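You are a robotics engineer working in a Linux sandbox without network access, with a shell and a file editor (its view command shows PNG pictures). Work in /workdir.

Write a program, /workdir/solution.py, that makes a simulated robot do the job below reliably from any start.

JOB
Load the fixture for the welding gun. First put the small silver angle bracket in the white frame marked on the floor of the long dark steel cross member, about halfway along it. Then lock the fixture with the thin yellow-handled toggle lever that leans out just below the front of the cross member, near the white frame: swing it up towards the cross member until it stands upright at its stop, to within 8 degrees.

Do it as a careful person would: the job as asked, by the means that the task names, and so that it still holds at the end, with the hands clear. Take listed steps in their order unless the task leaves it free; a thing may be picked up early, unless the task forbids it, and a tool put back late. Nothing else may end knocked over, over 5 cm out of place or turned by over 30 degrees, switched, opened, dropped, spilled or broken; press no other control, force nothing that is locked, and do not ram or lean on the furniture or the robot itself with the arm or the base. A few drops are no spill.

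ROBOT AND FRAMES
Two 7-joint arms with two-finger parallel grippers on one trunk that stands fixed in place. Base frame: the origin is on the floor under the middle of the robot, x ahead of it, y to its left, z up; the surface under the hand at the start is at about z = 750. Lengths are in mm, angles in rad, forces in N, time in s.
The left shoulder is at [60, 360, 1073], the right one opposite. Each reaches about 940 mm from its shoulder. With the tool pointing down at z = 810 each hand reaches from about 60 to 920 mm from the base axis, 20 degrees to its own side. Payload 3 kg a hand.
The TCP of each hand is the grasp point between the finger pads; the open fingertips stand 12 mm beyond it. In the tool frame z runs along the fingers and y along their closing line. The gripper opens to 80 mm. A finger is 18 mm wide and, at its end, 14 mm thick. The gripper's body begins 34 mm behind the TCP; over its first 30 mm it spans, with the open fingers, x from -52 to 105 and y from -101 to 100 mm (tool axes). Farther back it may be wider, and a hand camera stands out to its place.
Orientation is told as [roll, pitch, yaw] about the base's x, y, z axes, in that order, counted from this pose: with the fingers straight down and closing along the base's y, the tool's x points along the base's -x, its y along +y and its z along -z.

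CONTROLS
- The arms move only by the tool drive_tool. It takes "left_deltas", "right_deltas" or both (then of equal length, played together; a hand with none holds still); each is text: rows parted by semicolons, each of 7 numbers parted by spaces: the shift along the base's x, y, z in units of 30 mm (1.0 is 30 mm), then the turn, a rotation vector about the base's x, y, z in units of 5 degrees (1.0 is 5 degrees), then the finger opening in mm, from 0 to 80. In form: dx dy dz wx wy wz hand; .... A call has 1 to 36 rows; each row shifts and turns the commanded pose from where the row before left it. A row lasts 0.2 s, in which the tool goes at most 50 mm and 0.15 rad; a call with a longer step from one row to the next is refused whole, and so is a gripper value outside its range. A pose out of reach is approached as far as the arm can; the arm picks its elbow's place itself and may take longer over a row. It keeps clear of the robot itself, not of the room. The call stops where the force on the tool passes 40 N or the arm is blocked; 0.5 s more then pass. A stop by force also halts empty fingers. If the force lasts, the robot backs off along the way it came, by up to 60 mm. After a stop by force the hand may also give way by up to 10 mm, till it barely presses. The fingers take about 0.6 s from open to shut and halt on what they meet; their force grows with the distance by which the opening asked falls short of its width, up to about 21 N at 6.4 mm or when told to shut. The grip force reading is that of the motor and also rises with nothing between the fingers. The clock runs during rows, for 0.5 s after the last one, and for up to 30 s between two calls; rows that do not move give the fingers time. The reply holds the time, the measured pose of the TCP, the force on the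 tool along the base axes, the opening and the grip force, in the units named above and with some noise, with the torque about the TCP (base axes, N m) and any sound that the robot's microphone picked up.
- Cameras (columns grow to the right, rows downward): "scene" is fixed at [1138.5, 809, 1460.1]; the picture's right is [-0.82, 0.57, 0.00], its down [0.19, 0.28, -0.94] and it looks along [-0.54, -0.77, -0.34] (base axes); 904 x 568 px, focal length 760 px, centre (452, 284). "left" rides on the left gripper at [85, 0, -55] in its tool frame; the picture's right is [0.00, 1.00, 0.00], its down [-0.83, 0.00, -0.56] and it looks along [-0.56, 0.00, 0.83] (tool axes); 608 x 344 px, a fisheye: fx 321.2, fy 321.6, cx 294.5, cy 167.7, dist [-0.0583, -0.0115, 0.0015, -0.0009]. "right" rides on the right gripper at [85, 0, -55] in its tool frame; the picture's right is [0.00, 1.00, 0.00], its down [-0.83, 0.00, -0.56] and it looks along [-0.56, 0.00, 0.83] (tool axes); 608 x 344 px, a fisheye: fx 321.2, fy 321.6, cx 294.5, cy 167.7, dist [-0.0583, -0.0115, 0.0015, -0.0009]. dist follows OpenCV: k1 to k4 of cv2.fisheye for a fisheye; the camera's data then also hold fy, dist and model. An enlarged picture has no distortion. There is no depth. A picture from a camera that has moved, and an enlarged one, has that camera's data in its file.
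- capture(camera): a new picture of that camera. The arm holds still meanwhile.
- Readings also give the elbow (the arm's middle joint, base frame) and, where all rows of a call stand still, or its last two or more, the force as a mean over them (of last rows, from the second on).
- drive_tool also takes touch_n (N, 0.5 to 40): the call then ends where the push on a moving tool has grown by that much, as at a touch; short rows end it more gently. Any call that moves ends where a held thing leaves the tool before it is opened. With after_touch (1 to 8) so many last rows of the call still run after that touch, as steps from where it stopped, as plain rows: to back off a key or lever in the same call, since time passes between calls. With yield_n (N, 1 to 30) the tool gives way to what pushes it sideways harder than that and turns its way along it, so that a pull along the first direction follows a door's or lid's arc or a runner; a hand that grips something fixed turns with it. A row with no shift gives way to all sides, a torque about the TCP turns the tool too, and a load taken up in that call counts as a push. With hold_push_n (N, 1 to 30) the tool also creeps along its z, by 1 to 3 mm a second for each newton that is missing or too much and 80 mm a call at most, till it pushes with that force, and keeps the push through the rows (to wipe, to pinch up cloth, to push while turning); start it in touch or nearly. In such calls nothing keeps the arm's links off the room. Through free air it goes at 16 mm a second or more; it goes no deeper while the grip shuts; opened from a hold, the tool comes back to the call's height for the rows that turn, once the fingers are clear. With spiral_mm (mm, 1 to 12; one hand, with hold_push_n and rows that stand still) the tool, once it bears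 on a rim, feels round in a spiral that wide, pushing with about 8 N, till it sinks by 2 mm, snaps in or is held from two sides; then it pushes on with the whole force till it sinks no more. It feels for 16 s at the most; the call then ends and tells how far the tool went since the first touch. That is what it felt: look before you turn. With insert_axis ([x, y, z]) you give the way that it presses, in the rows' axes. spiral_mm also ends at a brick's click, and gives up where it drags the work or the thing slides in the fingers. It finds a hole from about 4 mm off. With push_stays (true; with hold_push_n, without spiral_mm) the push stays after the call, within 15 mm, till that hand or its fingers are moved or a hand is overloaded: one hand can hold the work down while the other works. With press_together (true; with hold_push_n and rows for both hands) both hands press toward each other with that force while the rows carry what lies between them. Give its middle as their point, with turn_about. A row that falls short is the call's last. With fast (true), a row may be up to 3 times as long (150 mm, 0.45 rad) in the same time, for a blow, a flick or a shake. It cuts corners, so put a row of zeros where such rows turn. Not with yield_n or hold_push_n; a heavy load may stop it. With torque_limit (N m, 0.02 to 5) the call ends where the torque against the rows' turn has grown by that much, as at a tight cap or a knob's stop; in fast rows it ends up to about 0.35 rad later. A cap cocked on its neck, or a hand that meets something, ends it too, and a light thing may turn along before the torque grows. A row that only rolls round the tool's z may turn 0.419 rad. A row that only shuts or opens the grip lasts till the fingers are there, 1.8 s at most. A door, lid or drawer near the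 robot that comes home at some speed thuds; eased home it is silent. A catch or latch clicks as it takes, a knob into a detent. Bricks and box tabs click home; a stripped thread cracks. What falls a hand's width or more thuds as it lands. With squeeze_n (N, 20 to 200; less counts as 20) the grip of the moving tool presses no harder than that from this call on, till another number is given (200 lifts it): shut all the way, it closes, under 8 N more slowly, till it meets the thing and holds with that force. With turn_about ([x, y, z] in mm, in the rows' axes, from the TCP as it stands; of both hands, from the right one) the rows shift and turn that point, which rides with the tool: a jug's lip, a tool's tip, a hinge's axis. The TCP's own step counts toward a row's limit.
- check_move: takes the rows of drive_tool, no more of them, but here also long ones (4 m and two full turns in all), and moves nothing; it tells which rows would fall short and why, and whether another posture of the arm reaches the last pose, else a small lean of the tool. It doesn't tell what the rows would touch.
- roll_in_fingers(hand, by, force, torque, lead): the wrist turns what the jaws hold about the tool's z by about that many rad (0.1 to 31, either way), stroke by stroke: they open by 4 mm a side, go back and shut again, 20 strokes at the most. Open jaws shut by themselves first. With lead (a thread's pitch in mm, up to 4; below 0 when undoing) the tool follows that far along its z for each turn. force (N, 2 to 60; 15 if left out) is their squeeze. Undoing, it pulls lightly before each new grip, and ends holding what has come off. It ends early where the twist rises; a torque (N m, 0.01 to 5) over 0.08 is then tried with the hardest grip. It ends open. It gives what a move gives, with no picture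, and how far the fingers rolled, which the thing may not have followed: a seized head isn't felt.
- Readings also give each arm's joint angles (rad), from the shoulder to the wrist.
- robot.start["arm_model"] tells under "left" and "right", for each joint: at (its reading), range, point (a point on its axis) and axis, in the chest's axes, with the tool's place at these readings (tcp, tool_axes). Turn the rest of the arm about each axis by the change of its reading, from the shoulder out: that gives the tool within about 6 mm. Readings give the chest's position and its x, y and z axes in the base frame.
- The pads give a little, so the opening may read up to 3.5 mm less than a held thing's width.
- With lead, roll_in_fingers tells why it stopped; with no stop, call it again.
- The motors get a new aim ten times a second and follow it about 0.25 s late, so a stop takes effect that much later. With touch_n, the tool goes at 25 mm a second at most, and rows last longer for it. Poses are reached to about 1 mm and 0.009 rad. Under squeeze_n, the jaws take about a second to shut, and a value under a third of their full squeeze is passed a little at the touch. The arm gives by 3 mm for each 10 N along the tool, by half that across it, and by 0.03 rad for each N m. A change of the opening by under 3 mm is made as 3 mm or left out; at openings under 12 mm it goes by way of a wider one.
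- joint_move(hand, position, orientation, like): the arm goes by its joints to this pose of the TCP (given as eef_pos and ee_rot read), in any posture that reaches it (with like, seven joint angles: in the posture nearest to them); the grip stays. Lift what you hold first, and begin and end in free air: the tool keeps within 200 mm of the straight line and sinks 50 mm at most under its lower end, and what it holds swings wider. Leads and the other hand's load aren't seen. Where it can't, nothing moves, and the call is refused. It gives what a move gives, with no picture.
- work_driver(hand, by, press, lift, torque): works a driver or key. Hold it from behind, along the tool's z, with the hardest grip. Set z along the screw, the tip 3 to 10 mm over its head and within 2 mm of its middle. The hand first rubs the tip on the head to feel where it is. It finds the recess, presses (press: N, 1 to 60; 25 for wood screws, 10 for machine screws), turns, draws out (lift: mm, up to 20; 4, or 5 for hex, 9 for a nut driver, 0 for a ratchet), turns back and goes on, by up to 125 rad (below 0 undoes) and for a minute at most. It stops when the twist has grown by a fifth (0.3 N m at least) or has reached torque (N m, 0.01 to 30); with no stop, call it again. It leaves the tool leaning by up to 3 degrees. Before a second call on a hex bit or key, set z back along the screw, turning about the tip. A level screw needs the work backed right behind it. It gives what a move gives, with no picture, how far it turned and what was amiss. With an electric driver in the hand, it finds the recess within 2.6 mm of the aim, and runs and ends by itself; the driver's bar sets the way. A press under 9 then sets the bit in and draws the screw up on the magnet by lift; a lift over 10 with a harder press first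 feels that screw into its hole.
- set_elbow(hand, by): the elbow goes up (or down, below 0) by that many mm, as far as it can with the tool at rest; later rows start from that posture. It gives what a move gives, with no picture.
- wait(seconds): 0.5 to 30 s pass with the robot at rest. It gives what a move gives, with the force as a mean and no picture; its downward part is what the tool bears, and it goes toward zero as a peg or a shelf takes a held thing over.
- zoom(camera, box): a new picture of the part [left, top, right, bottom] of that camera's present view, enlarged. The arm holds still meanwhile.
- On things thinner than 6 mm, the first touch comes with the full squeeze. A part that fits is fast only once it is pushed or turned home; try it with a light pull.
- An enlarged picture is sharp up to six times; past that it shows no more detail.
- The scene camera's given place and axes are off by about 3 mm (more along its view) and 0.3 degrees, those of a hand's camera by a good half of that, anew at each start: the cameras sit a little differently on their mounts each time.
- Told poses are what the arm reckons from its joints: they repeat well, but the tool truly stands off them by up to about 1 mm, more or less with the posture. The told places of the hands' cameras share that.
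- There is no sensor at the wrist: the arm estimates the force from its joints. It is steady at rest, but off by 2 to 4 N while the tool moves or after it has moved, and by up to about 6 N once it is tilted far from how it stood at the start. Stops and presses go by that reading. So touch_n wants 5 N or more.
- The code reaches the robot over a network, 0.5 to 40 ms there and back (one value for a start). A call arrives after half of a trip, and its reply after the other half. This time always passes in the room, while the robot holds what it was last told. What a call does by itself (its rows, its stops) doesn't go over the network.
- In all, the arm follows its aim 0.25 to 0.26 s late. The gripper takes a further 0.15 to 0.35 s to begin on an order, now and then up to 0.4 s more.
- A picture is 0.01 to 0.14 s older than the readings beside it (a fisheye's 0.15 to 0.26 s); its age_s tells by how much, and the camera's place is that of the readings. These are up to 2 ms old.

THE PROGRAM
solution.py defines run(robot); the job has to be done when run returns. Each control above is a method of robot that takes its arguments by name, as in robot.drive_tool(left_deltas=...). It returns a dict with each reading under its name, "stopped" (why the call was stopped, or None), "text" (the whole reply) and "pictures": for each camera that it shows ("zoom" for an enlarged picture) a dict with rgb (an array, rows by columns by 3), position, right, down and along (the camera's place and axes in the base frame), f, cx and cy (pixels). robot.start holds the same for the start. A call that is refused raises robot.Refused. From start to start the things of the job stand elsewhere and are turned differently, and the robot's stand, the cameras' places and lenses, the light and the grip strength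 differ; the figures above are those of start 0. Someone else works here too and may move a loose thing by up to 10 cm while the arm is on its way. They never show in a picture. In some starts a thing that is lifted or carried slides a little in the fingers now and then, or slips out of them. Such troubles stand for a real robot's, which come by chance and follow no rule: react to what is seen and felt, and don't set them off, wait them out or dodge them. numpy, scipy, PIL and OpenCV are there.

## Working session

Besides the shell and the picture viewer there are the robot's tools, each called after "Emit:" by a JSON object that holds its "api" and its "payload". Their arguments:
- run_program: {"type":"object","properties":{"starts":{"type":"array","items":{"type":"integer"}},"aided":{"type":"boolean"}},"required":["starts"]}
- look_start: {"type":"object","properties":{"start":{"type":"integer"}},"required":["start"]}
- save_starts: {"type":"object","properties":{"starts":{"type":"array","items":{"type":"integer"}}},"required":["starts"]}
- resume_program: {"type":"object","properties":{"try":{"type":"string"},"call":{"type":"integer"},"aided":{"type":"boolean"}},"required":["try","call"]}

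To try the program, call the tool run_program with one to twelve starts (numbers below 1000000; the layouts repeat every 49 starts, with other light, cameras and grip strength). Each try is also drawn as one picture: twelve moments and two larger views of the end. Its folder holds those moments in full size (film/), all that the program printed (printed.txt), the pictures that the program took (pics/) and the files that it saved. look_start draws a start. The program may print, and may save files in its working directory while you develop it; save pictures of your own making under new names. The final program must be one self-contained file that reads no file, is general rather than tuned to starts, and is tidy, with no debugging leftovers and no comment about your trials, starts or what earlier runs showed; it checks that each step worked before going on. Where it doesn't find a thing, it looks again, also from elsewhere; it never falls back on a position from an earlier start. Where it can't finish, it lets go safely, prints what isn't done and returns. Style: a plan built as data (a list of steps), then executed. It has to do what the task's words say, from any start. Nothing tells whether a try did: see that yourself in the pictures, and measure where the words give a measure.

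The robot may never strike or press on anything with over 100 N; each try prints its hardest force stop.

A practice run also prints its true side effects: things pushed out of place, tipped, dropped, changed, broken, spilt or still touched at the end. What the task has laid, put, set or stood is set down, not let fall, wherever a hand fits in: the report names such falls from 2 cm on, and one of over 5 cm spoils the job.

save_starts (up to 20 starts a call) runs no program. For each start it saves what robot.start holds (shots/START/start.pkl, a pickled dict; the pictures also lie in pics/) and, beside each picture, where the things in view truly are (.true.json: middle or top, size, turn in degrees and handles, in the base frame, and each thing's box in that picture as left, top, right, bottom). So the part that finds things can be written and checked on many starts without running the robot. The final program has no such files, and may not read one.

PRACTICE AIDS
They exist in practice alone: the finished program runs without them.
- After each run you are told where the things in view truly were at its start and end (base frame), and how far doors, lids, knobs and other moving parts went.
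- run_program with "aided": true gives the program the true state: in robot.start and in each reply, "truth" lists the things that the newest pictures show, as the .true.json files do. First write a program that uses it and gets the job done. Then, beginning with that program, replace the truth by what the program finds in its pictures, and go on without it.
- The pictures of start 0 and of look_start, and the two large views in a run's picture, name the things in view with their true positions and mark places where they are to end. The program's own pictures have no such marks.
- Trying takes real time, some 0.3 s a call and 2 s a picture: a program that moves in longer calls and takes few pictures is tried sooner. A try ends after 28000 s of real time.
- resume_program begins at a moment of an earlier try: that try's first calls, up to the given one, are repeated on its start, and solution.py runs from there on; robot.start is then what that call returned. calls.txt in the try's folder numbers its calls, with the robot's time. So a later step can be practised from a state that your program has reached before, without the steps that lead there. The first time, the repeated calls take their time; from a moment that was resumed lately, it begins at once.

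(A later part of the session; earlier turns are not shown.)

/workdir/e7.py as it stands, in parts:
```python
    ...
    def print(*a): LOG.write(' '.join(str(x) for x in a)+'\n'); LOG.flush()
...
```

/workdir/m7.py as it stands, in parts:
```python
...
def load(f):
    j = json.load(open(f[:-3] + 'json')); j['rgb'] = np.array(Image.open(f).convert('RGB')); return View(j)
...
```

View /workdir/runs/068_start7081/film.png

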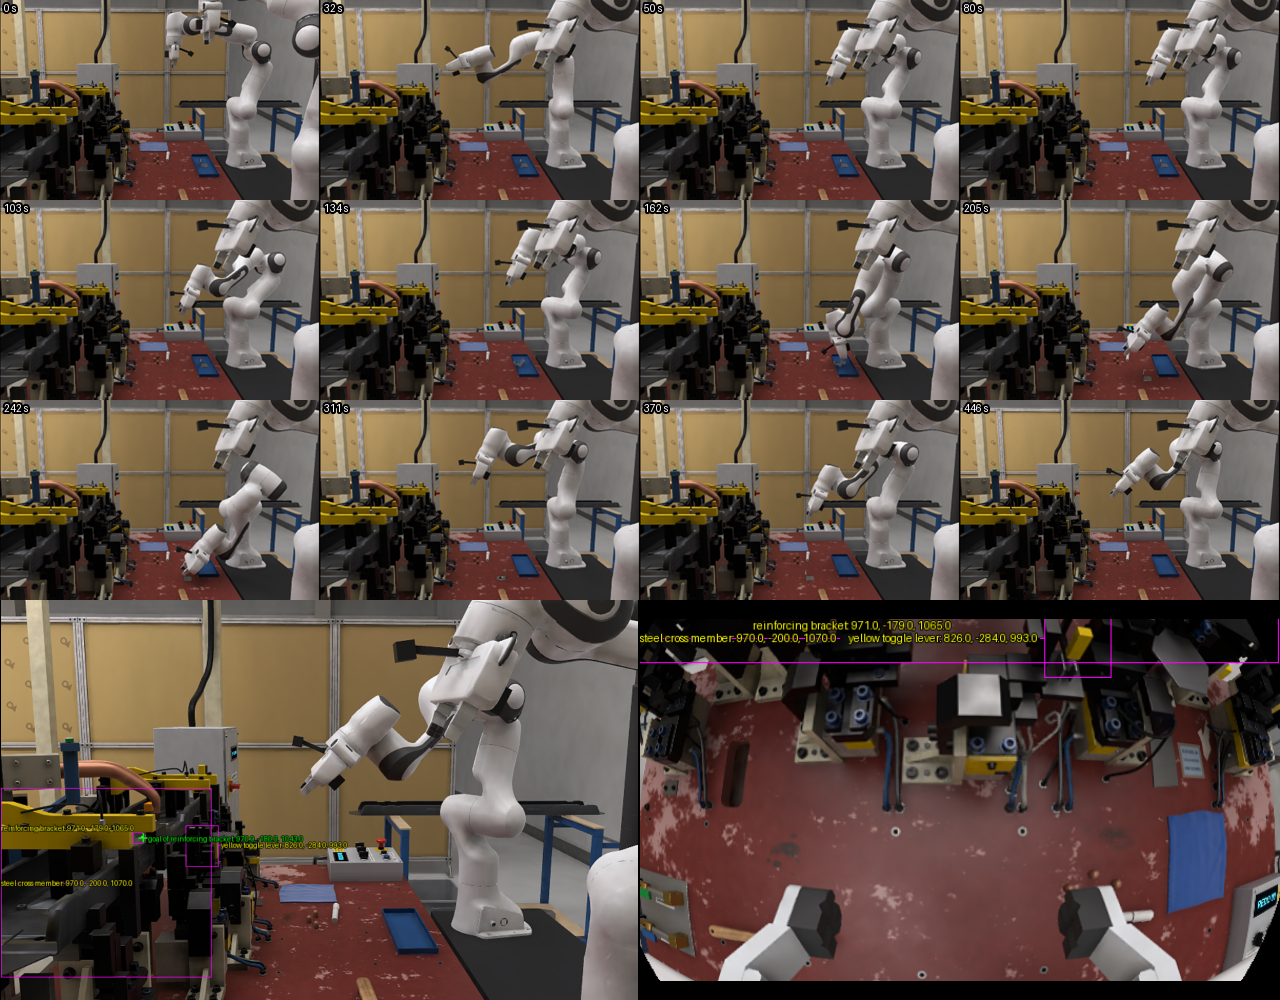

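Emit:
{"api": "run_program", "payload": {"starts": [8037,8088,8139,8190,8241,8292,8343,8394,8445,8496,8547,8622]}}

```text
start 8037: the program ran to its end; ended at 162 s after 103 calls; force stops 0; side effects: none; picture: runs/069_start8037/film.png
truly, at the start (base frame, mm): reinforcing bracket middle [320.0, 245.0, 775.0], turned -90.0 degrees; white frame in the cross member top [970.0, 320.0, 1043.0], turned -90.0 degrees; yellow toggle lever middle [779.0, 216.0, 992.0], turned to 60.0 degrees (shut 0.0, open 60.0)
truly, at the end (base frame, mm): reinforcing bracket middle [971.0, 321.0, 1065.0], turned -90.0 degrees; white frame in the cross member top [970.0, 320.0, 1043.0], turned -90.0 degrees; yellow toggle lever middle [826.0, 216.0, 993.0], turned to -0.1 degrees (shut 0.0, open 60.0); steel cross member middle [970.0, 300.0, 1070.0], turned -90.0 degrees; worn electrode cap middle [530.0, 165.0, 761.0], turned -90.0 degrees; worn electrode cap middle [550.0, 120.0, 761.0], turned -90.0 degrees
truly, parts that move: yellow toggle lever turns from 0 (shut) to 60 (open) degrees: 60 at the start, -0.1 to 60 on the way, -0.1 at the end; green weld button slides from 0 (shut) to 4 (open) mm: -0 at the start, -0 to -0 on the way, -0 at the end; white jaw button slides from 0 (shut) to 4 (open) mm: -0 at the start, -0 to -0 on the way, -0 at the end; inner left clamp arm turns from -3 (shut) to 100 (open) degrees: -0.4 at the start, -0.4 to -0.4 on the way, -0.4 at the end; upper electrode arm turns from -11 (shut) to 4 (open) degrees: 0 at the start, 0 to 0 on the way, 0 at the end; inner right clamp arm turns from -3 (shut) to 100 (open) degrees: -0.4 at the start, -0.4 to -0.4 on the way, -0.4 at the end; outer left clamp arm turns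 from -3 (shut) to 100 (open) degrees: -0.4 at the start, -0.4 to -0.4 on the way, -0.4 at the end
Could not pick up the bracket: the bracket is not where it was
The bracket is in the white frame and the lever is locked.

start 8088: the program ran to its end; ended at 118 s after 73 calls; force stops 0; side effects: none; picture: runs/069_start8088/film.png
truly, at the start (base frame, mm): reinforcing bracket middle [320.0, 13.0, 775.0], turned -90.0 degrees; white frame in the cross member top [970.0, 270.0, 1043.0], turned -90.0 degrees; yellow toggle lever middle [779.0, 166.0, 992.0], turned to 60.0 degrees (shut 0.0, open 60.0)
truly, at the end (base frame, mm): reinforcing bracket middle [971.0, 270.0, 1065.0], turned -90.0 degrees; yellow toggle lever middle [826.0, 166.0, 993.0], turned to -0.1 degrees (shut 0.0, open 60.0); steel cross member middle [970.0, 250.0, 1070.0], turned -90.0 degrees; worn electrode cap middle [530.0, 115.0, 761.0], turned -90.0 degrees; worn electrode cap middle [550.0, 70.0, 761.0], turned -90.0 degrees
truly, parts that move: yellow toggle lever turns from 0 (shut) to 60 (open) degrees: 60 at the start, -0.1 to 60 on the way, -0.1 at the end; green weld button slides from 0 (shut) to 4 (open) mm: -0 at the start, -0 to -0 on the way, -0 at the end; white jaw button slides from 0 (shut) to 4 (open) mm: -0 at the start, -0 to -0 on the way, -0 at the end; clamp switch turns from 0 (shut) to 60 (open) degrees: 0 at the start, 0 to 0 on the way, 0 at the end; blue reset button slides from 0 (shut) to 4 (open) mm: -0 at the start, -0 to -0 on the way, -0 at the end; weld switch turns from 0 (shut) to 60 (open) degrees: 0 at the start, 0 to 0 on the way, 0 at the end; zero count button slides from 0 (shut) to 4 (open) mm: -0 at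 the start, -0 to -0 on the way, -0 at the end; inner left clamp arm turns from -3 (shut) to 100 (open) degrees: -0.4 at the start, -0.4 to -0.4 on the way, -0.4 at the end
The bracket is in the white frame and the lever is locked.

start 8139: the program ran to its end; ended at 623 s after 361 calls; force stops 0; side effects: none; picture: runs/069_start8139/film.png
truly, at the start (base frame, mm): reinforcing bracket middle [320.0, 27.0, 775.0], turned -90.0 degrees; white frame in the cross member top [970.0, 220.0, 1043.0], turned -90.0 degrees; yellow toggle lever middle [779.0, 116.0, 992.0], turned to 60.0 degrees (shut 0.0, open 60.0)
truly, at the end (base frame, mm): reinforcing bracket middle [970.0, 221.0, 1065.0], turned -90.0 degrees; white frame in the cross member top [970.0, 220.0, 1043.0], turned -90.0 degrees; yellow toggle lever middle [826.0, 116.0, 993.0], turned to -0.1 degrees (shut 0.0, open 60.0); steel cross member middle [970.0, 200.0, 1070.0], turned -90.0 degrees; worn electrode cap middle [530.0, 65.0, 761.0], turned -90.0 degrees; worn electrode cap middle [550.0, 20.0, 761.0], turned -90.0 degrees
truly, parts that move: yellow toggle lever turns from 0 (shut) to 60 (open) degrees: 60 at the start, -0.1 to 60 on the way, -0.1 at the end; green weld button slides from 0 (shut) to 4 (open) mm: -0 at the start, -0 to -0 on the way, -0 at the end; white jaw button slides from 0 (shut) to 4 (open) mm: -0 at the start, -0 to -0 on the way, -0 at the end; inner left clamp arm turns from -3 (shut) to 100 (open) degrees: -0.4 at the start, -0.4 to -0.4 on the way, -0.4 at the end; clamp switch turns from 0 (shut) to 60 (open) degrees: 0 at the start, 0 to 0 on the way, 0 at the end; blue reset button slides from 0 (shut) to 4 (open) mm: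 -0 at the start, -0 to -0 on the way, -0 at the end; upper electrode arm turns from -11 (shut) to 4 (open) degrees: 0 at the start, 0 to 0 on the way, 0 at the end; inner right clamp arm turns from -3 (shut) to 100 (open) degrees: -0.4 at the start, -0.4 to -0.4 on the way, -0.4 at the end
Could not pick up the bracket: the bracket slipped in or out of the fingers
Could not pick up the bracket: the bracket slipped in or out of the fingers
Could not pick up the bracket: the bracket slipped in or out of the fingers
Could not pick up the bracket: the bracket slipped in or out of the fingers
Could not pick up the bracket: the bracket slipped in or out of the fingers
Could not pick up the bracket: the bracket slipped in or out of the fingers
Could not pick up the bracket: the bracket slipped in or out of the fingers
Could not pick up the bracket: the bracket slipped in or out of the fingers
Could not pick up the bracket: the bracket slipped in or out of the fingers
The bracket is in the white frame and the lever is locked.

start 8190: the program ran to its end; ended at 234 s after 191 calls; force stops 0; side effects: none; picture: runs/069_start8190/film.png
truly, at the start (base frame, mm): reinforcing bracket middle [251.0, 300.0, 775.0], turned -90.0 degrees; white frame in the cross member top [970.0, 420.0, 1043.0], turned -90.0 degrees; yellow toggle lever middle [779.0, 316.0, 992.0], turned to 60.0 degrees (shut 0.0, open 60.0)
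truly, at the end (base frame, mm): reinforcing bracket middle [971.0, 420.0, 1065.0], turned -90.0 degrees; white frame in the cross member top [970.0, 420.0, 1043.0], turned -90.0 degrees; yellow toggle lever middle [826.0, 316.0, 993.0], turned to -0.1 degrees (shut 0.0, open 60.0); worn electrode cap middle [530.0, 265.0, 761.0], turned -90.0 degrees; steel cross member middle [970.0, 400.0, 1070.0], turned -90.0 degrees; worn electrode cap middle [550.0, 220.0, 761.0], turned -90.0 degrees
truly, parts that move: yellow toggle lever turns from 0 (shut) to 60 (open) degrees: 60 at the start, -0.1 to 60 on the way, -0.1 at the end; inner right clamp arm turns from -3 (shut) to 100 (open) degrees: -0.4 at the start, -0.4 to -0.4 on the way, -0.4 at the end; clamp switch turns from 0 (shut) to 60 (open) degrees: 0 at the start, 0 to 0 on the way, 0 at the end; blue reset button slides from 0 (shut) to 4 (open) mm: -0 at the start, -0 to -0 on the way, -0 at the end; weld switch turns from 0 (shut) to 60 (open) degrees: 0 at the start, 0 to 0 on the way, 0 at the end; zero count button slides from 0 (shut) to 4 (open) mm: -0 at the start, -0 to -0 on the way, -0 at the end; program dial turns from 0 (shut) to 90 (open) degrees: 0 at the start, 0 to 0 on the way, 0 at the end; red stop button slides from 0 (shut) to 8 (open) mm: 0 at the start, 0 to 0 on the way, 0 at the end
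Could not pick up the bracket: the left hand fell short of its aim
Could not set the bracket in the white frame: the bracket slipped in or out of the fingers
The bracket is in the white frame and the lever is locked.

start 8241: the program ran to its end; ended at 115 s after 73 calls; force stops 0; side effects: none; picture: runs/069_start8241/film.png
truly, at the start (base frame, mm): reinforcing bracket middle [320.0, 24.0, 775.0], turned -90.0 degrees; white frame in the cross member top [970.0, 220.0, 1043.0], turned -90.0 degrees; yellow toggle lever middle [779.0, 116.0, 992.0], turned to 60.0 degrees (shut 0.0, open 60.0)
truly, at the end (base frame, mm): reinforcing bracket middle [970.0, 220.0, 1065.0], turned -90.0 degrees; white frame in the cross member top [970.0, 220.0, 1043.0], turned -90.0 degrees; yellow toggle lever middle [826.0, 116.0, 993.0], turned to -0.1 degrees (shut 0.0, open 60.0); steel cross member middle [970.0, 200.0, 1070.0], turned -90.0 degrees; worn electrode cap middle [530.0, 65.0, 761.0], turned -90.0 degrees; worn electrode cap middle [550.0, 20.0, 761.0], turned -90.0 degrees; worn electrode cap middle [530.0, -25.0, 761.0], turned -90.0 degrees
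truly, parts that move: yellow toggle lever turns from 0 (shut) to 60 (open) degrees: 60 at the start, -0.1 to 60 on the way, -0.1 at the end; green weld button slides from 0 (shut) to 4 (open) mm: -0 at the start, -0 to -0 on the way, -0 at the end; white jaw button slides from 0 (shut) to 4 (open) mm: -0 at the start, -0 to -0 on the way, -0 at the end; inner left clamp arm turns from -3 (shut) to 100 (open) degrees: -0.4 at the start, -0.4 to -0.4 on the way, -0.4 at the end; clamp switch turns from 0 (shut) to 60 (open) degrees: 0 at the start, 0 to 0 on the way, 0 at the end; blue reset button slides from 0 (shut) to 4 (open) mm: -0 at the start, -0 to -0 on the way, -0 at the end; upper electrode arm turns from -11 (shut) to 4 (open) degrees: 0 at the start, 0 to 0 on the way, 0 at the end; inner right clamp arm turns from -3 (shut) to 100 (open) degrees: -0.4 at the start, -0.4 to -0.4 on the way, -0.4 at the end
The bracket is in the white frame and the lever is locked.

start 8292: the program ran to its end; ended at 160 s after 101 calls; force stops 0; side effects: none; picture: runs/069_start8292/film.png
truly, at the start (base frame, mm): reinforcing bracket middle [379.0, 100.0, 775.0], turned -90.0 degrees; white frame in the cross member top [970.0, 220.0, 1043.0], turned -90.0 degrees; yellow toggle lever middle [779.0, 116.0, 992.0], turned to 60.0 degrees (shut 0.0, open 60.0)
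truly, at the end (base frame, mm): reinforcing bracket middle [970.0, 220.0, 1065.0], turned -90.0 degrees; white frame in the cross member top [970.0, 220.0, 1043.0], turned -90.0 degrees; yellow toggle lever middle [826.0, 116.0, 993.0], turned to -0.1 degrees (shut 0.0, open 60.0); steel cross member middle [970.0, 200.0, 1070.0], turned -90.0 degrees; worn electrode cap middle [530.0, 65.0, 761.0], turned -90.0 degrees; worn electrode cap middle [550.0, 20.0, 761.0], turned -90.0 degrees
truly, parts that move: yellow toggle lever turns from 0 (shut) to 60 (open) degrees: 60 at the start, -0.1 to 60 on the way, -0.1 at the end; green weld button slides from 0 (shut) to 4 (open) mm: -0 at the start, -0 to -0 on the way, -0 at the end; white jaw button slides from 0 (shut) to 4 (open) mm: -0 at the start, -0 to -0 on the way, -0 at the end; inner left clamp arm turns from -3 (shut) to 100 (open) degrees: -0.4 at the start, -0.4 to -0.4 on the way, -0.4 at the end; upper electrode arm turns from -11 (shut) to 4 (open) degrees: 0 at the start, 0 to 0 on the way, 0 at the end; inner right clamp arm turns from -3 (shut) to 100 (open) degrees: -0.4 at the start, -0.4 to -0.4 on the way, -0.4 at the end; outer left clamp arm turns from -3 (shut) to 100 (open) degrees: -0.4 at the start, -0.4 to -0.4 on the way, -0.4 at the end
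Could not pick up the bracket: the bracket slipped in or out of the fingers
The bracket is in the white frame and the lever is locked.

start 8343: the program ran to its end; ended at 117 s after 73 calls; force stops 0; side effects: none; picture: runs/069_start8343/film.png
truly, at the start (base frame, mm): reinforcing bracket middle [320.0, 52.0, 775.0], turned -90.0 degrees; white frame in the cross member top [970.0, 220.0, 1043.0], turned -90.0 degrees; yellow toggle lever middle [779.0, 116.0, 992.0], turned to 60.0 degrees (shut 0.0, open 60.0)
truly, at the end (base frame, mm): reinforcing bracket middle [970.0, 220.0, 1065.0], turned -90.0 degrees; white frame in the cross member top [970.0, 220.0, 1043.0], turned -90.0 degrees; yellow toggle lever middle [826.0, 116.0, 993.0], turned to -0.1 degrees (shut 0.0, open 60.0); steel cross member middle [970.0, 200.0, 1070.0], turned -90.0 degrees; worn electrode cap middle [530.0, 65.0, 761.0], turned -90.0 degrees; worn electrode cap middle [550.0, 20.0, 761.0], turned -90.0 degrees
truly, parts that move: yellow toggle lever turns from 0 (shut) to 60 (open) degrees: 60 at the start, -0.1 to 60 on the way, -0.1 at the end; green weld button slides from 0 (shut) to 4 (open) mm: -0 at the start, -0 to -0 on the way, -0 at the end; inner left clamp arm turns from -3 (shut) to 100 (open) degrees: -0.4 at the start, -0.4 to -0.4 on the way, -0.4 at the end; clamp switch turns from 0 (shut) to 60 (open) degrees: 0 at the start, 0 to 0 on the way, 0 at the end; upper electrode arm turns from -11 (shut) to 4 (open) degrees: 0 at the start, 0 to 0 on the way, 0 at the end; inner right clamp arm turns from -3 (shut) to 100 (open) degrees: -0.4 at the start, -0.4 to -0.4 on the way, -0.4 at the end; outer left clamp arm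 turns from -3 (shut) to 100 (open) degrees: -0.4 at the start, -0.4 to -0.4 on the way, -0.4 at the end
The bracket is in the white frame and the lever is locked.

start 8394: the program ran to its end; ended at 222 s after 120 calls; force stops 0; side effects: none; picture: runs/069_start8394/film.png
truly, at the start (base frame, mm): reinforcing bracket middle [350.0, 150.0, 775.0], turned -90.0 degrees; white frame in the cross member top [970.0, 270.0, 1043.0], turned -90.0 degrees; yellow toggle lever middle [779.0, 166.0, 992.0], turned to 60.0 degrees (shut 0.0, open 60.0)
truly, at the end (base frame, mm): reinforcing bracket middle [969.0, 270.0, 1065.0], turned -89.0 degrees; white frame in the cross member top [970.0, 270.0, 1043.0], turned -90.0 degrees; yellow toggle lever middle [826.0, 166.0, 993.0], turned to -0.1 degrees (shut 0.0, open 60.0); steel cross member middle [970.0, 250.0, 1070.0], turned -90.0 degrees; worn electrode cap middle [530.0, 115.0, 761.0], turned -90.0 degrees; worn electrode cap middle [550.0, 70.0, 761.0], turned -90.0 degrees
truly, parts that move: yellow toggle lever turns from 0 (shut) to 60 (open) degrees: 60 at the start, -0.1 to 60 on the way, -0.1 at the end; green weld button slides from 0 (shut) to 4 (open) mm: -0 at the start, -0 to -0 on the way, -0 at the end; white jaw button slides from 0 (shut) to 4 (open) mm: -0 at the start, -0 to -0 on the way, -0 at the end; inner left clamp arm turns from -3 (shut) to 100 (open) degrees: -0.4 at the start, -0.4 to -0.4 on the way, -0.4 at the end; upper electrode arm turns from -11 (shut) to 4 (open) degrees: 0 at the start, 0 to 0 on the way, 0 at the end; inner right clamp arm turns from -3 (shut) to 100 (open) degrees: -0.4 at the start, -0.4 to -0.4 on the way,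 -0.4 at the end; outer left clamp arm turns from -3 (shut) to 100 (open) degrees: -0.4 at the start, -0.4 to -0.4 on the way, -0.4 at the end
Could not carry the bracket to the cross member: the bracket cannot be made out in the fingers
The bracket is in the white frame and the lever is locked.

start 8445: the program ran to its end; ended at 466 s after 273 calls; force stops 0; side effects: none; picture: runs/069_start8445/film.png
truly, at the start (base frame, mm): reinforcing bracket middle [320.0, 292.0, 775.0], turned -90.0 degrees; white frame in the cross member top [970.0, 320.0, 1043.0], turned -90.0 degrees; yellow toggle lever middle [779.0, 216.0, 992.0], turned to 60.0 degrees (shut 0.0, open 60.0)
truly, at the end (base frame, mm): reinforcing bracket middle [969.0, 320.0, 1065.0], turned -90.0 degrees; white frame in the cross member top [970.0, 320.0, 1043.0], turned -90.0 degrees; yellow toggle lever middle [826.0, 216.0, 993.0], turned to -0.1 degrees (shut 0.0, open 60.0); steel cross member middle [970.0, 300.0, 1070.0], turned -90.0 degrees; worn electrode cap middle [530.0, 165.0, 761.0], turned -90.0 degrees; worn electrode cap middle [550.0, 120.0, 761.0], turned -90.0 degrees
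truly, parts that move: yellow toggle lever turns from 0 (shut) to 60 (open) degrees: 60 at the start, -0.1 to 60 on the way, -0.1 at the end; inner left clamp arm turns from -3 (shut) to 100 (open) degrees: -0.4 at the start, -0.4 to -0.4 on the way, -0.4 at the end; upper electrode arm turns from -11 (shut) to 4 (open) degrees: 0 at the start, 0 to 0 on the way, 0 at the end; inner right clamp arm turns from -3 (shut) to 100 (open) degrees: -0.4 at the start, -0.4 to -0.4 on the way, -0.4 at the end; outer left clamp arm turns from -3 (shut) to 100 (open) degrees: -0.4 at the start, -0.4 to -0.4 on the way, -0.4 at the end
Could not pick up the bracket: the bracket is not where it was
Could not pick up the bracket: the bracket slipped in or out of the fingers
Could not pick up the bracket: the bracket slipped in or out of the fingers
Could not pick up the bracket: the bracket slipped in or out of the fingers
The bracket is in the white frame and the lever is locked.

start 8496: the program ran to its end; ended at 117 s after 74 calls; force stops 0; side effects: none; picture: runs/069_start8496/film.png
truly, at the start (base frame, mm): reinforcing bracket middle [320.0, 189.0, 775.0], turned -90.0 degrees; white frame in the cross member top [970.0, 220.0, 1043.0], turned -90.0 degrees; yellow toggle lever middle [779.0, 116.0, 992.0], turned to 60.0 degrees (shut 0.0, open 60.0)
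truly, at the end (base frame, mm): reinforcing bracket middle [971.0, 220.0, 1065.0], turned -90.0 degrees; white frame in the cross member top [970.0, 220.0, 1043.0], turned -90.0 degrees; yellow toggle lever middle [826.0, 116.0, 993.0], turned to -0.1 degrees (shut 0.0, open 60.0); steel cross member middle [970.0, 200.0, 1070.0], turned -90.0 degrees; worn electrode cap middle [530.0, 65.0, 761.0], turned -90.0 degrees; worn electrode cap middle [550.0, 20.0, 761.0], turned -90.0 degrees
truly, parts that move: yellow toggle lever turns from 0 (shut) to 60 (open) degrees: 60 at the start, -0.1 to 60 on the way, -0.1 at the end; inner left clamp arm turns from -3 (shut) to 100 (open) degrees: -0.4 at the start, -0.4 to -0.4 on the way, -0.4 at the end; upper electrode arm turns from -11 (shut) to 4 (open) degrees: 0 at the start, 0 to 0 on the way, 0 at the end; inner right clamp arm turns from -3 (shut) to 100 (open) degrees: -0.4 at the start, -0.4 to -0.4 on the way, -0.4 at the end; outer left clamp arm turns from -3 (shut) to 100 (open) degrees: -0.4 at the start, -0.4 to -0.4 on the way, -0.4 at the end
The bracket is in the white frame and the lever is locked.

start 8547: the program ran to its end; ended at 121 s after 73 calls; force stops 0; side effects: none; picture: runs/069_start8547/film.png
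truly, at the start (base frame, mm): reinforcing bracket middle [320.0, 12.0, 775.0], turned -90.0 degrees; white frame in the cross member top [970.0, 320.0, 1043.0], turned -90.0 degrees; yellow toggle lever middle [779.0, 216.0, 992.0], turned to 60.0 degrees (shut 0.0, open 60.0)
truly, at the end (base frame, mm): reinforcing bracket middle [971.0, 319.0, 1065.0], turned -90.0 degrees; white frame in the cross member top [970.0, 320.0, 1043.0], turned -90.0 degrees; yellow toggle lever middle [826.0, 216.0, 993.0], turned to -0.1 degrees (shut 0.0, open 60.0); steel cross member middle [970.0, 300.0, 1070.0], turned -90.0 degrees; worn electrode cap middle [530.0, 165.0, 761.0], turned -90.0 degrees; worn electrode cap middle [550.0, 120.0, 761.0], turned -90.0 degrees
truly, parts that move: yellow toggle lever turns from 0 (shut) to 60 (open) degrees: 60 at the start, -0.1 to 60 on the way, -0.1 at the end; green weld button slides from 0 (shut) to 4 (open) mm: -0 at the start, -0 to -0 on the way, -0 at the end; white jaw button slides from 0 (shut) to 4 (open) mm: -0 at the start, -0 to -0 on the way, -0 at the end; clamp switch turns from 0 (shut) to 60 (open) degrees: 0 at the start, 0 to 0 on the way, 0 at the end; blue reset button slides from 0 (shut) to 4 (open) mm: -0 at the start, -0 to -0 on the way, -0 at the end; weld switch turns from 0 (shut) to 60 (open) degrees: 0 at the start, 0 to 0 on the way, 0 at the end; zero count button slides from 0 (shut) to 4 (open) mm: -0 at the start, -0 to -0 on the way, -0 at the end; program dial turns from 0 (shut) to 90 (open) degrees: 0 at the start, 0 to 0 on the way, 0 at the end
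The bracket is in the white frame and the lever is locked.

start 8622: the program ran to its end; ended at 119 s after 74 calls; force stops 0; side effects: none; picture: runs/069_start8622/film.png
truly, at the start (base frame, mm): reinforcing bracket middle [320.0, 160.0, 775.0], turned -90.0 degrees; white frame in the cross member top [970.0, 220.0, 1043.0], turned -90.0 degrees; yellow toggle lever middle [779.0, 116.0, 992.0], turned to 60.0 degrees (shut 0.0, open 60.0)
truly, at the end (base frame, mm): reinforcing bracket middle [968.0, 220.0, 1065.0], turned -90.0 degrees; white frame in the cross member top [970.0, 220.0, 1043.0], turned -90.0 degrees; yellow toggle lever middle [826.0, 116.0, 993.0], turned to -0.1 degrees (shut 0.0, open 60.0); steel cross member middle [970.0, 200.0, 1070.0], turned -90.0 degrees; worn electrode cap middle [530.0, 65.0, 761.0], turned -90.0 degrees; worn electrode cap middle [550.0, 20.0, 761.0], turned -90.0 degrees
truly, parts that move: yellow toggle lever turns from 0 (shut) to 60 (open) degrees: 60 at the start, -0.1 to 60 on the way, -0.1 at the end; green weld button slides from 0 (shut) to 4 (open) mm: -0 at the start, -0 to -0 on the way, -0 at the end; inner left clamp arm turns from -3 (shut) to 100 (open) degrees: -0.4 at the start, -0.4 to -0.4 on the way, -0.4 at the end; upper electrode arm turns from -11 (shut) to 4 (open) degrees: 0 at the start, 0 to 0 on the way, 0 at the end; inner right clamp arm turns from -3 (shut) to 100 (open) degrees: -0.4 at the start, -0.4 to -0.4 on the way, -0.4 at the end; outer left clamp arm turns from -3 (shut) to 100 (open) degrees: -0.4 at the start, -0.4 to -0.4 on the way, -0.4 at the end
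The bracket is in the white frame and the lever is locked.
```

```bash
cd /workdir; md5sum solution.py final_1791.py runs/069_start8394/solution.py; grep -c -E 'open\(|pickle|truth' solution.py; cat runs/06[89]_*/printed.txt | sort | uniq -c; grep -l slipped runs/06[89]_*/printed.txt | wc -l; grep -l 'not where' runs/06[89]_*/printed.txt | wc -l; python3 - <<'E'
from PIL import Image, ImageDraw
import glob, json
out=[]
for d in ('8394','8190'):
    fs=[f for f in sorted(glob.glob(f'runs/069_start{d}/pics/*_zoom.png')) if json.load(open(f[:-4]+'.json'))['position'][0]>860 and json.load(open(f[:-4]+'.json'))['position'][2]<1330]
    print(d,[f[-12:] for f in fs]); out.append(fs)
sel=out[0][:3]+out[0][-1:]+out[1][-4:]
W=Image.new('RGB',(1400,700))
for i,f in enumerate(sel):
    im=Image.open(f).convert('RGB').resize((350,350)); ImageDraw.Draw(im).text((4,4),f[14:18]+' '+f[-12:],fill='yellow'); W.paste(im,(350*(i%4),350*(i//4)))
W.save('v/last.png')
E
```

```text
17912bd8b5ed3bf3a4283eb2911ae58c  solution.py
17912bd8b5ed3bf3a4283eb2911ae58c  final_1791.py
17912bd8b5ed3bf3a4283eb2911ae58c  runs/069_start8394/solution.py
0
      1 Could not carry the bracket to the cross member: the bracket cannot be made out in the fingers
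      6 Could not pick up the bracket: the bracket is not where it was
     26 Could not pick up the bracket: the bracket slipped in or out of the fingers
      1 Could not pick up the bracket: the left hand fell short of its aim
      1 Could not pick up the bracket: the right hand fell short of its aim
      1 Could not set the bracket in the white frame: the bracket slipped in or out of the fingers
     24 The bracket is in the white frame and the lever is locked.
8
6
8394 ['050_zoom.png', '072_zoom.png', '074_zoom.png', '108_zoom.png', '109_zoom.png', '113_zoom.png', '115_zoom.png', '120_zoom.png']
8190 ['175_zoom.png', '176_zoom.png', '193_zoom.png']
```

View /workdir/v/last.png

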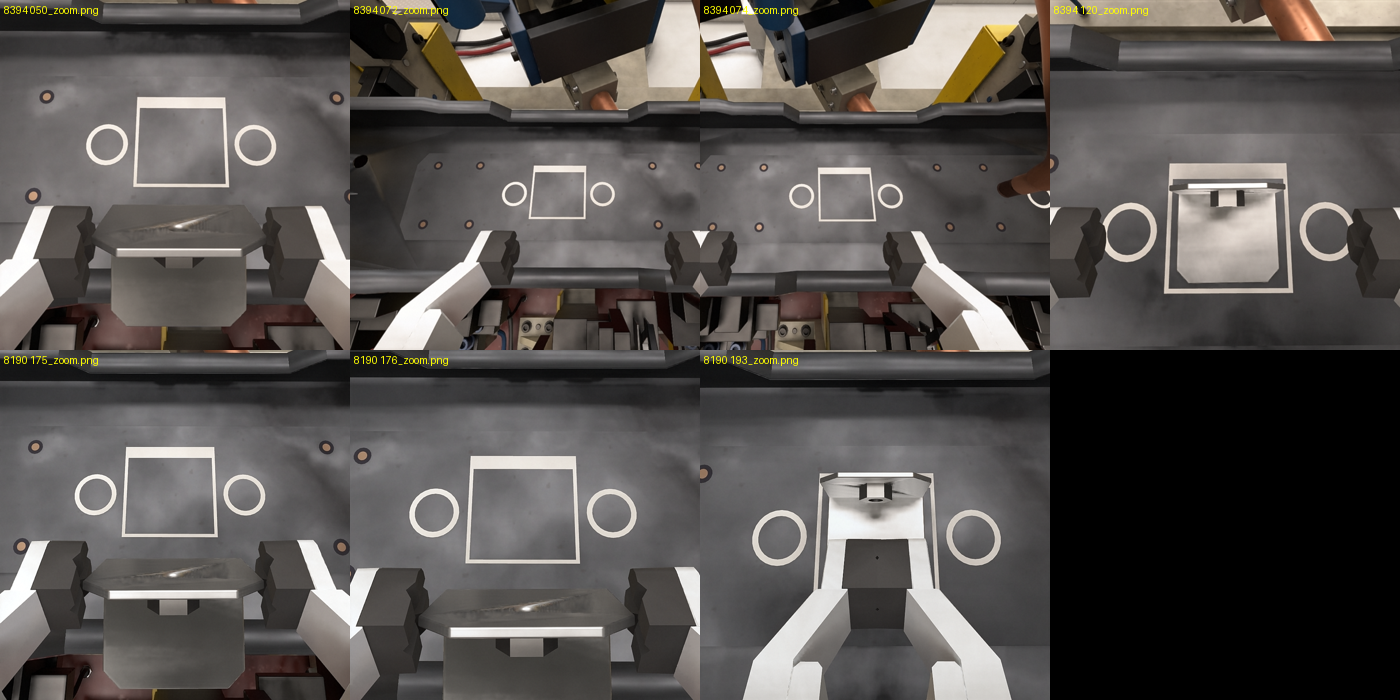

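```bash
cd /workdir; awk '{printf "%s %s %s; ", $1,$2,substr($4,1,2)}' runs/069_start8190/calls.txt | tail -c 900; echo; cat > /tmp/probe.py <<'E'
def run(robot):
    s = robot.start
    print(s.get('stopped'), s.get('left_eef_pos'), s.get('left_opening'))
    print(s.get('text', '')[-500:])
E
for n in 175 176 193; do python3 -c "
import json;d=json.load(open('runs/069_start8190/pics/${n}_zoom.json'));print(d['position'],{k:v for k,v in d.items() if k in ('t','age_s')})"; done
```

```text
dr; 128 125.8 dr; 129 128.3 dr; 130 128.3 ch; 131 134.2 dr; 132 135.0 jo; 133 136.4 dr; 134 136.4 ca; 135 136.9 zo; 136 142.7 dr; 137 142.7 zo; 138 149.2 ch; 139 149.2 ch; 140 151.2 dr; 141 153.7 dr; 142 153.7 zo; 143 155.5 dr; 144 157.8 dr; 145 159.1 dr; 146 159.1 zo; 147 160.8 dr; 148 163.1 dr; 149 165.0 dr; 150 168.4 dr; 151 168.4 ch; 152 171.1 dr; 153 174.4 dr; 154 174.4 zo; 155 175.2 zo; 156 177.5 dr; 157 179.2 dr; 158 181.2 dr; 159 182.7 dr; 160 184.4 dr; 161 187.3 dr; 162 187.3 ch; 163 189.8 dr; 164 191.0 jo; 165 192.3 dr; 166 192.4 ch; 167 194.9 dr; 168 198.2 dr; 169 198.2 zo; 170 198.7 ch; 171 201.5 dr; 172 201.5 zo; 173 203.4 dr; 174 203.5 zo; 175 205.4 ch; 176 207.3 dr; 177 212.4 dr; 178 214.5 dr; 179 216.0 dr; 180 217.3 dr; 181 218.7 dr; 182 220.0 dr; 183 222.1 dr; 184 224.6 dr; 185 224.6 ch; 186 226.4 dr; 187 226.4 zo; 188 228.3 dr; 189 228.3 zo; 190 231.4 dr; 191 233.6 dr; 
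[918.0, 417.7, 1279.3] {'age_s': 0.221}
[918.0, 417.7, 1279.5] {'age_s': 0.191}
[953.3, 419.3, 1234.6] {'age_s': 0.22}
```

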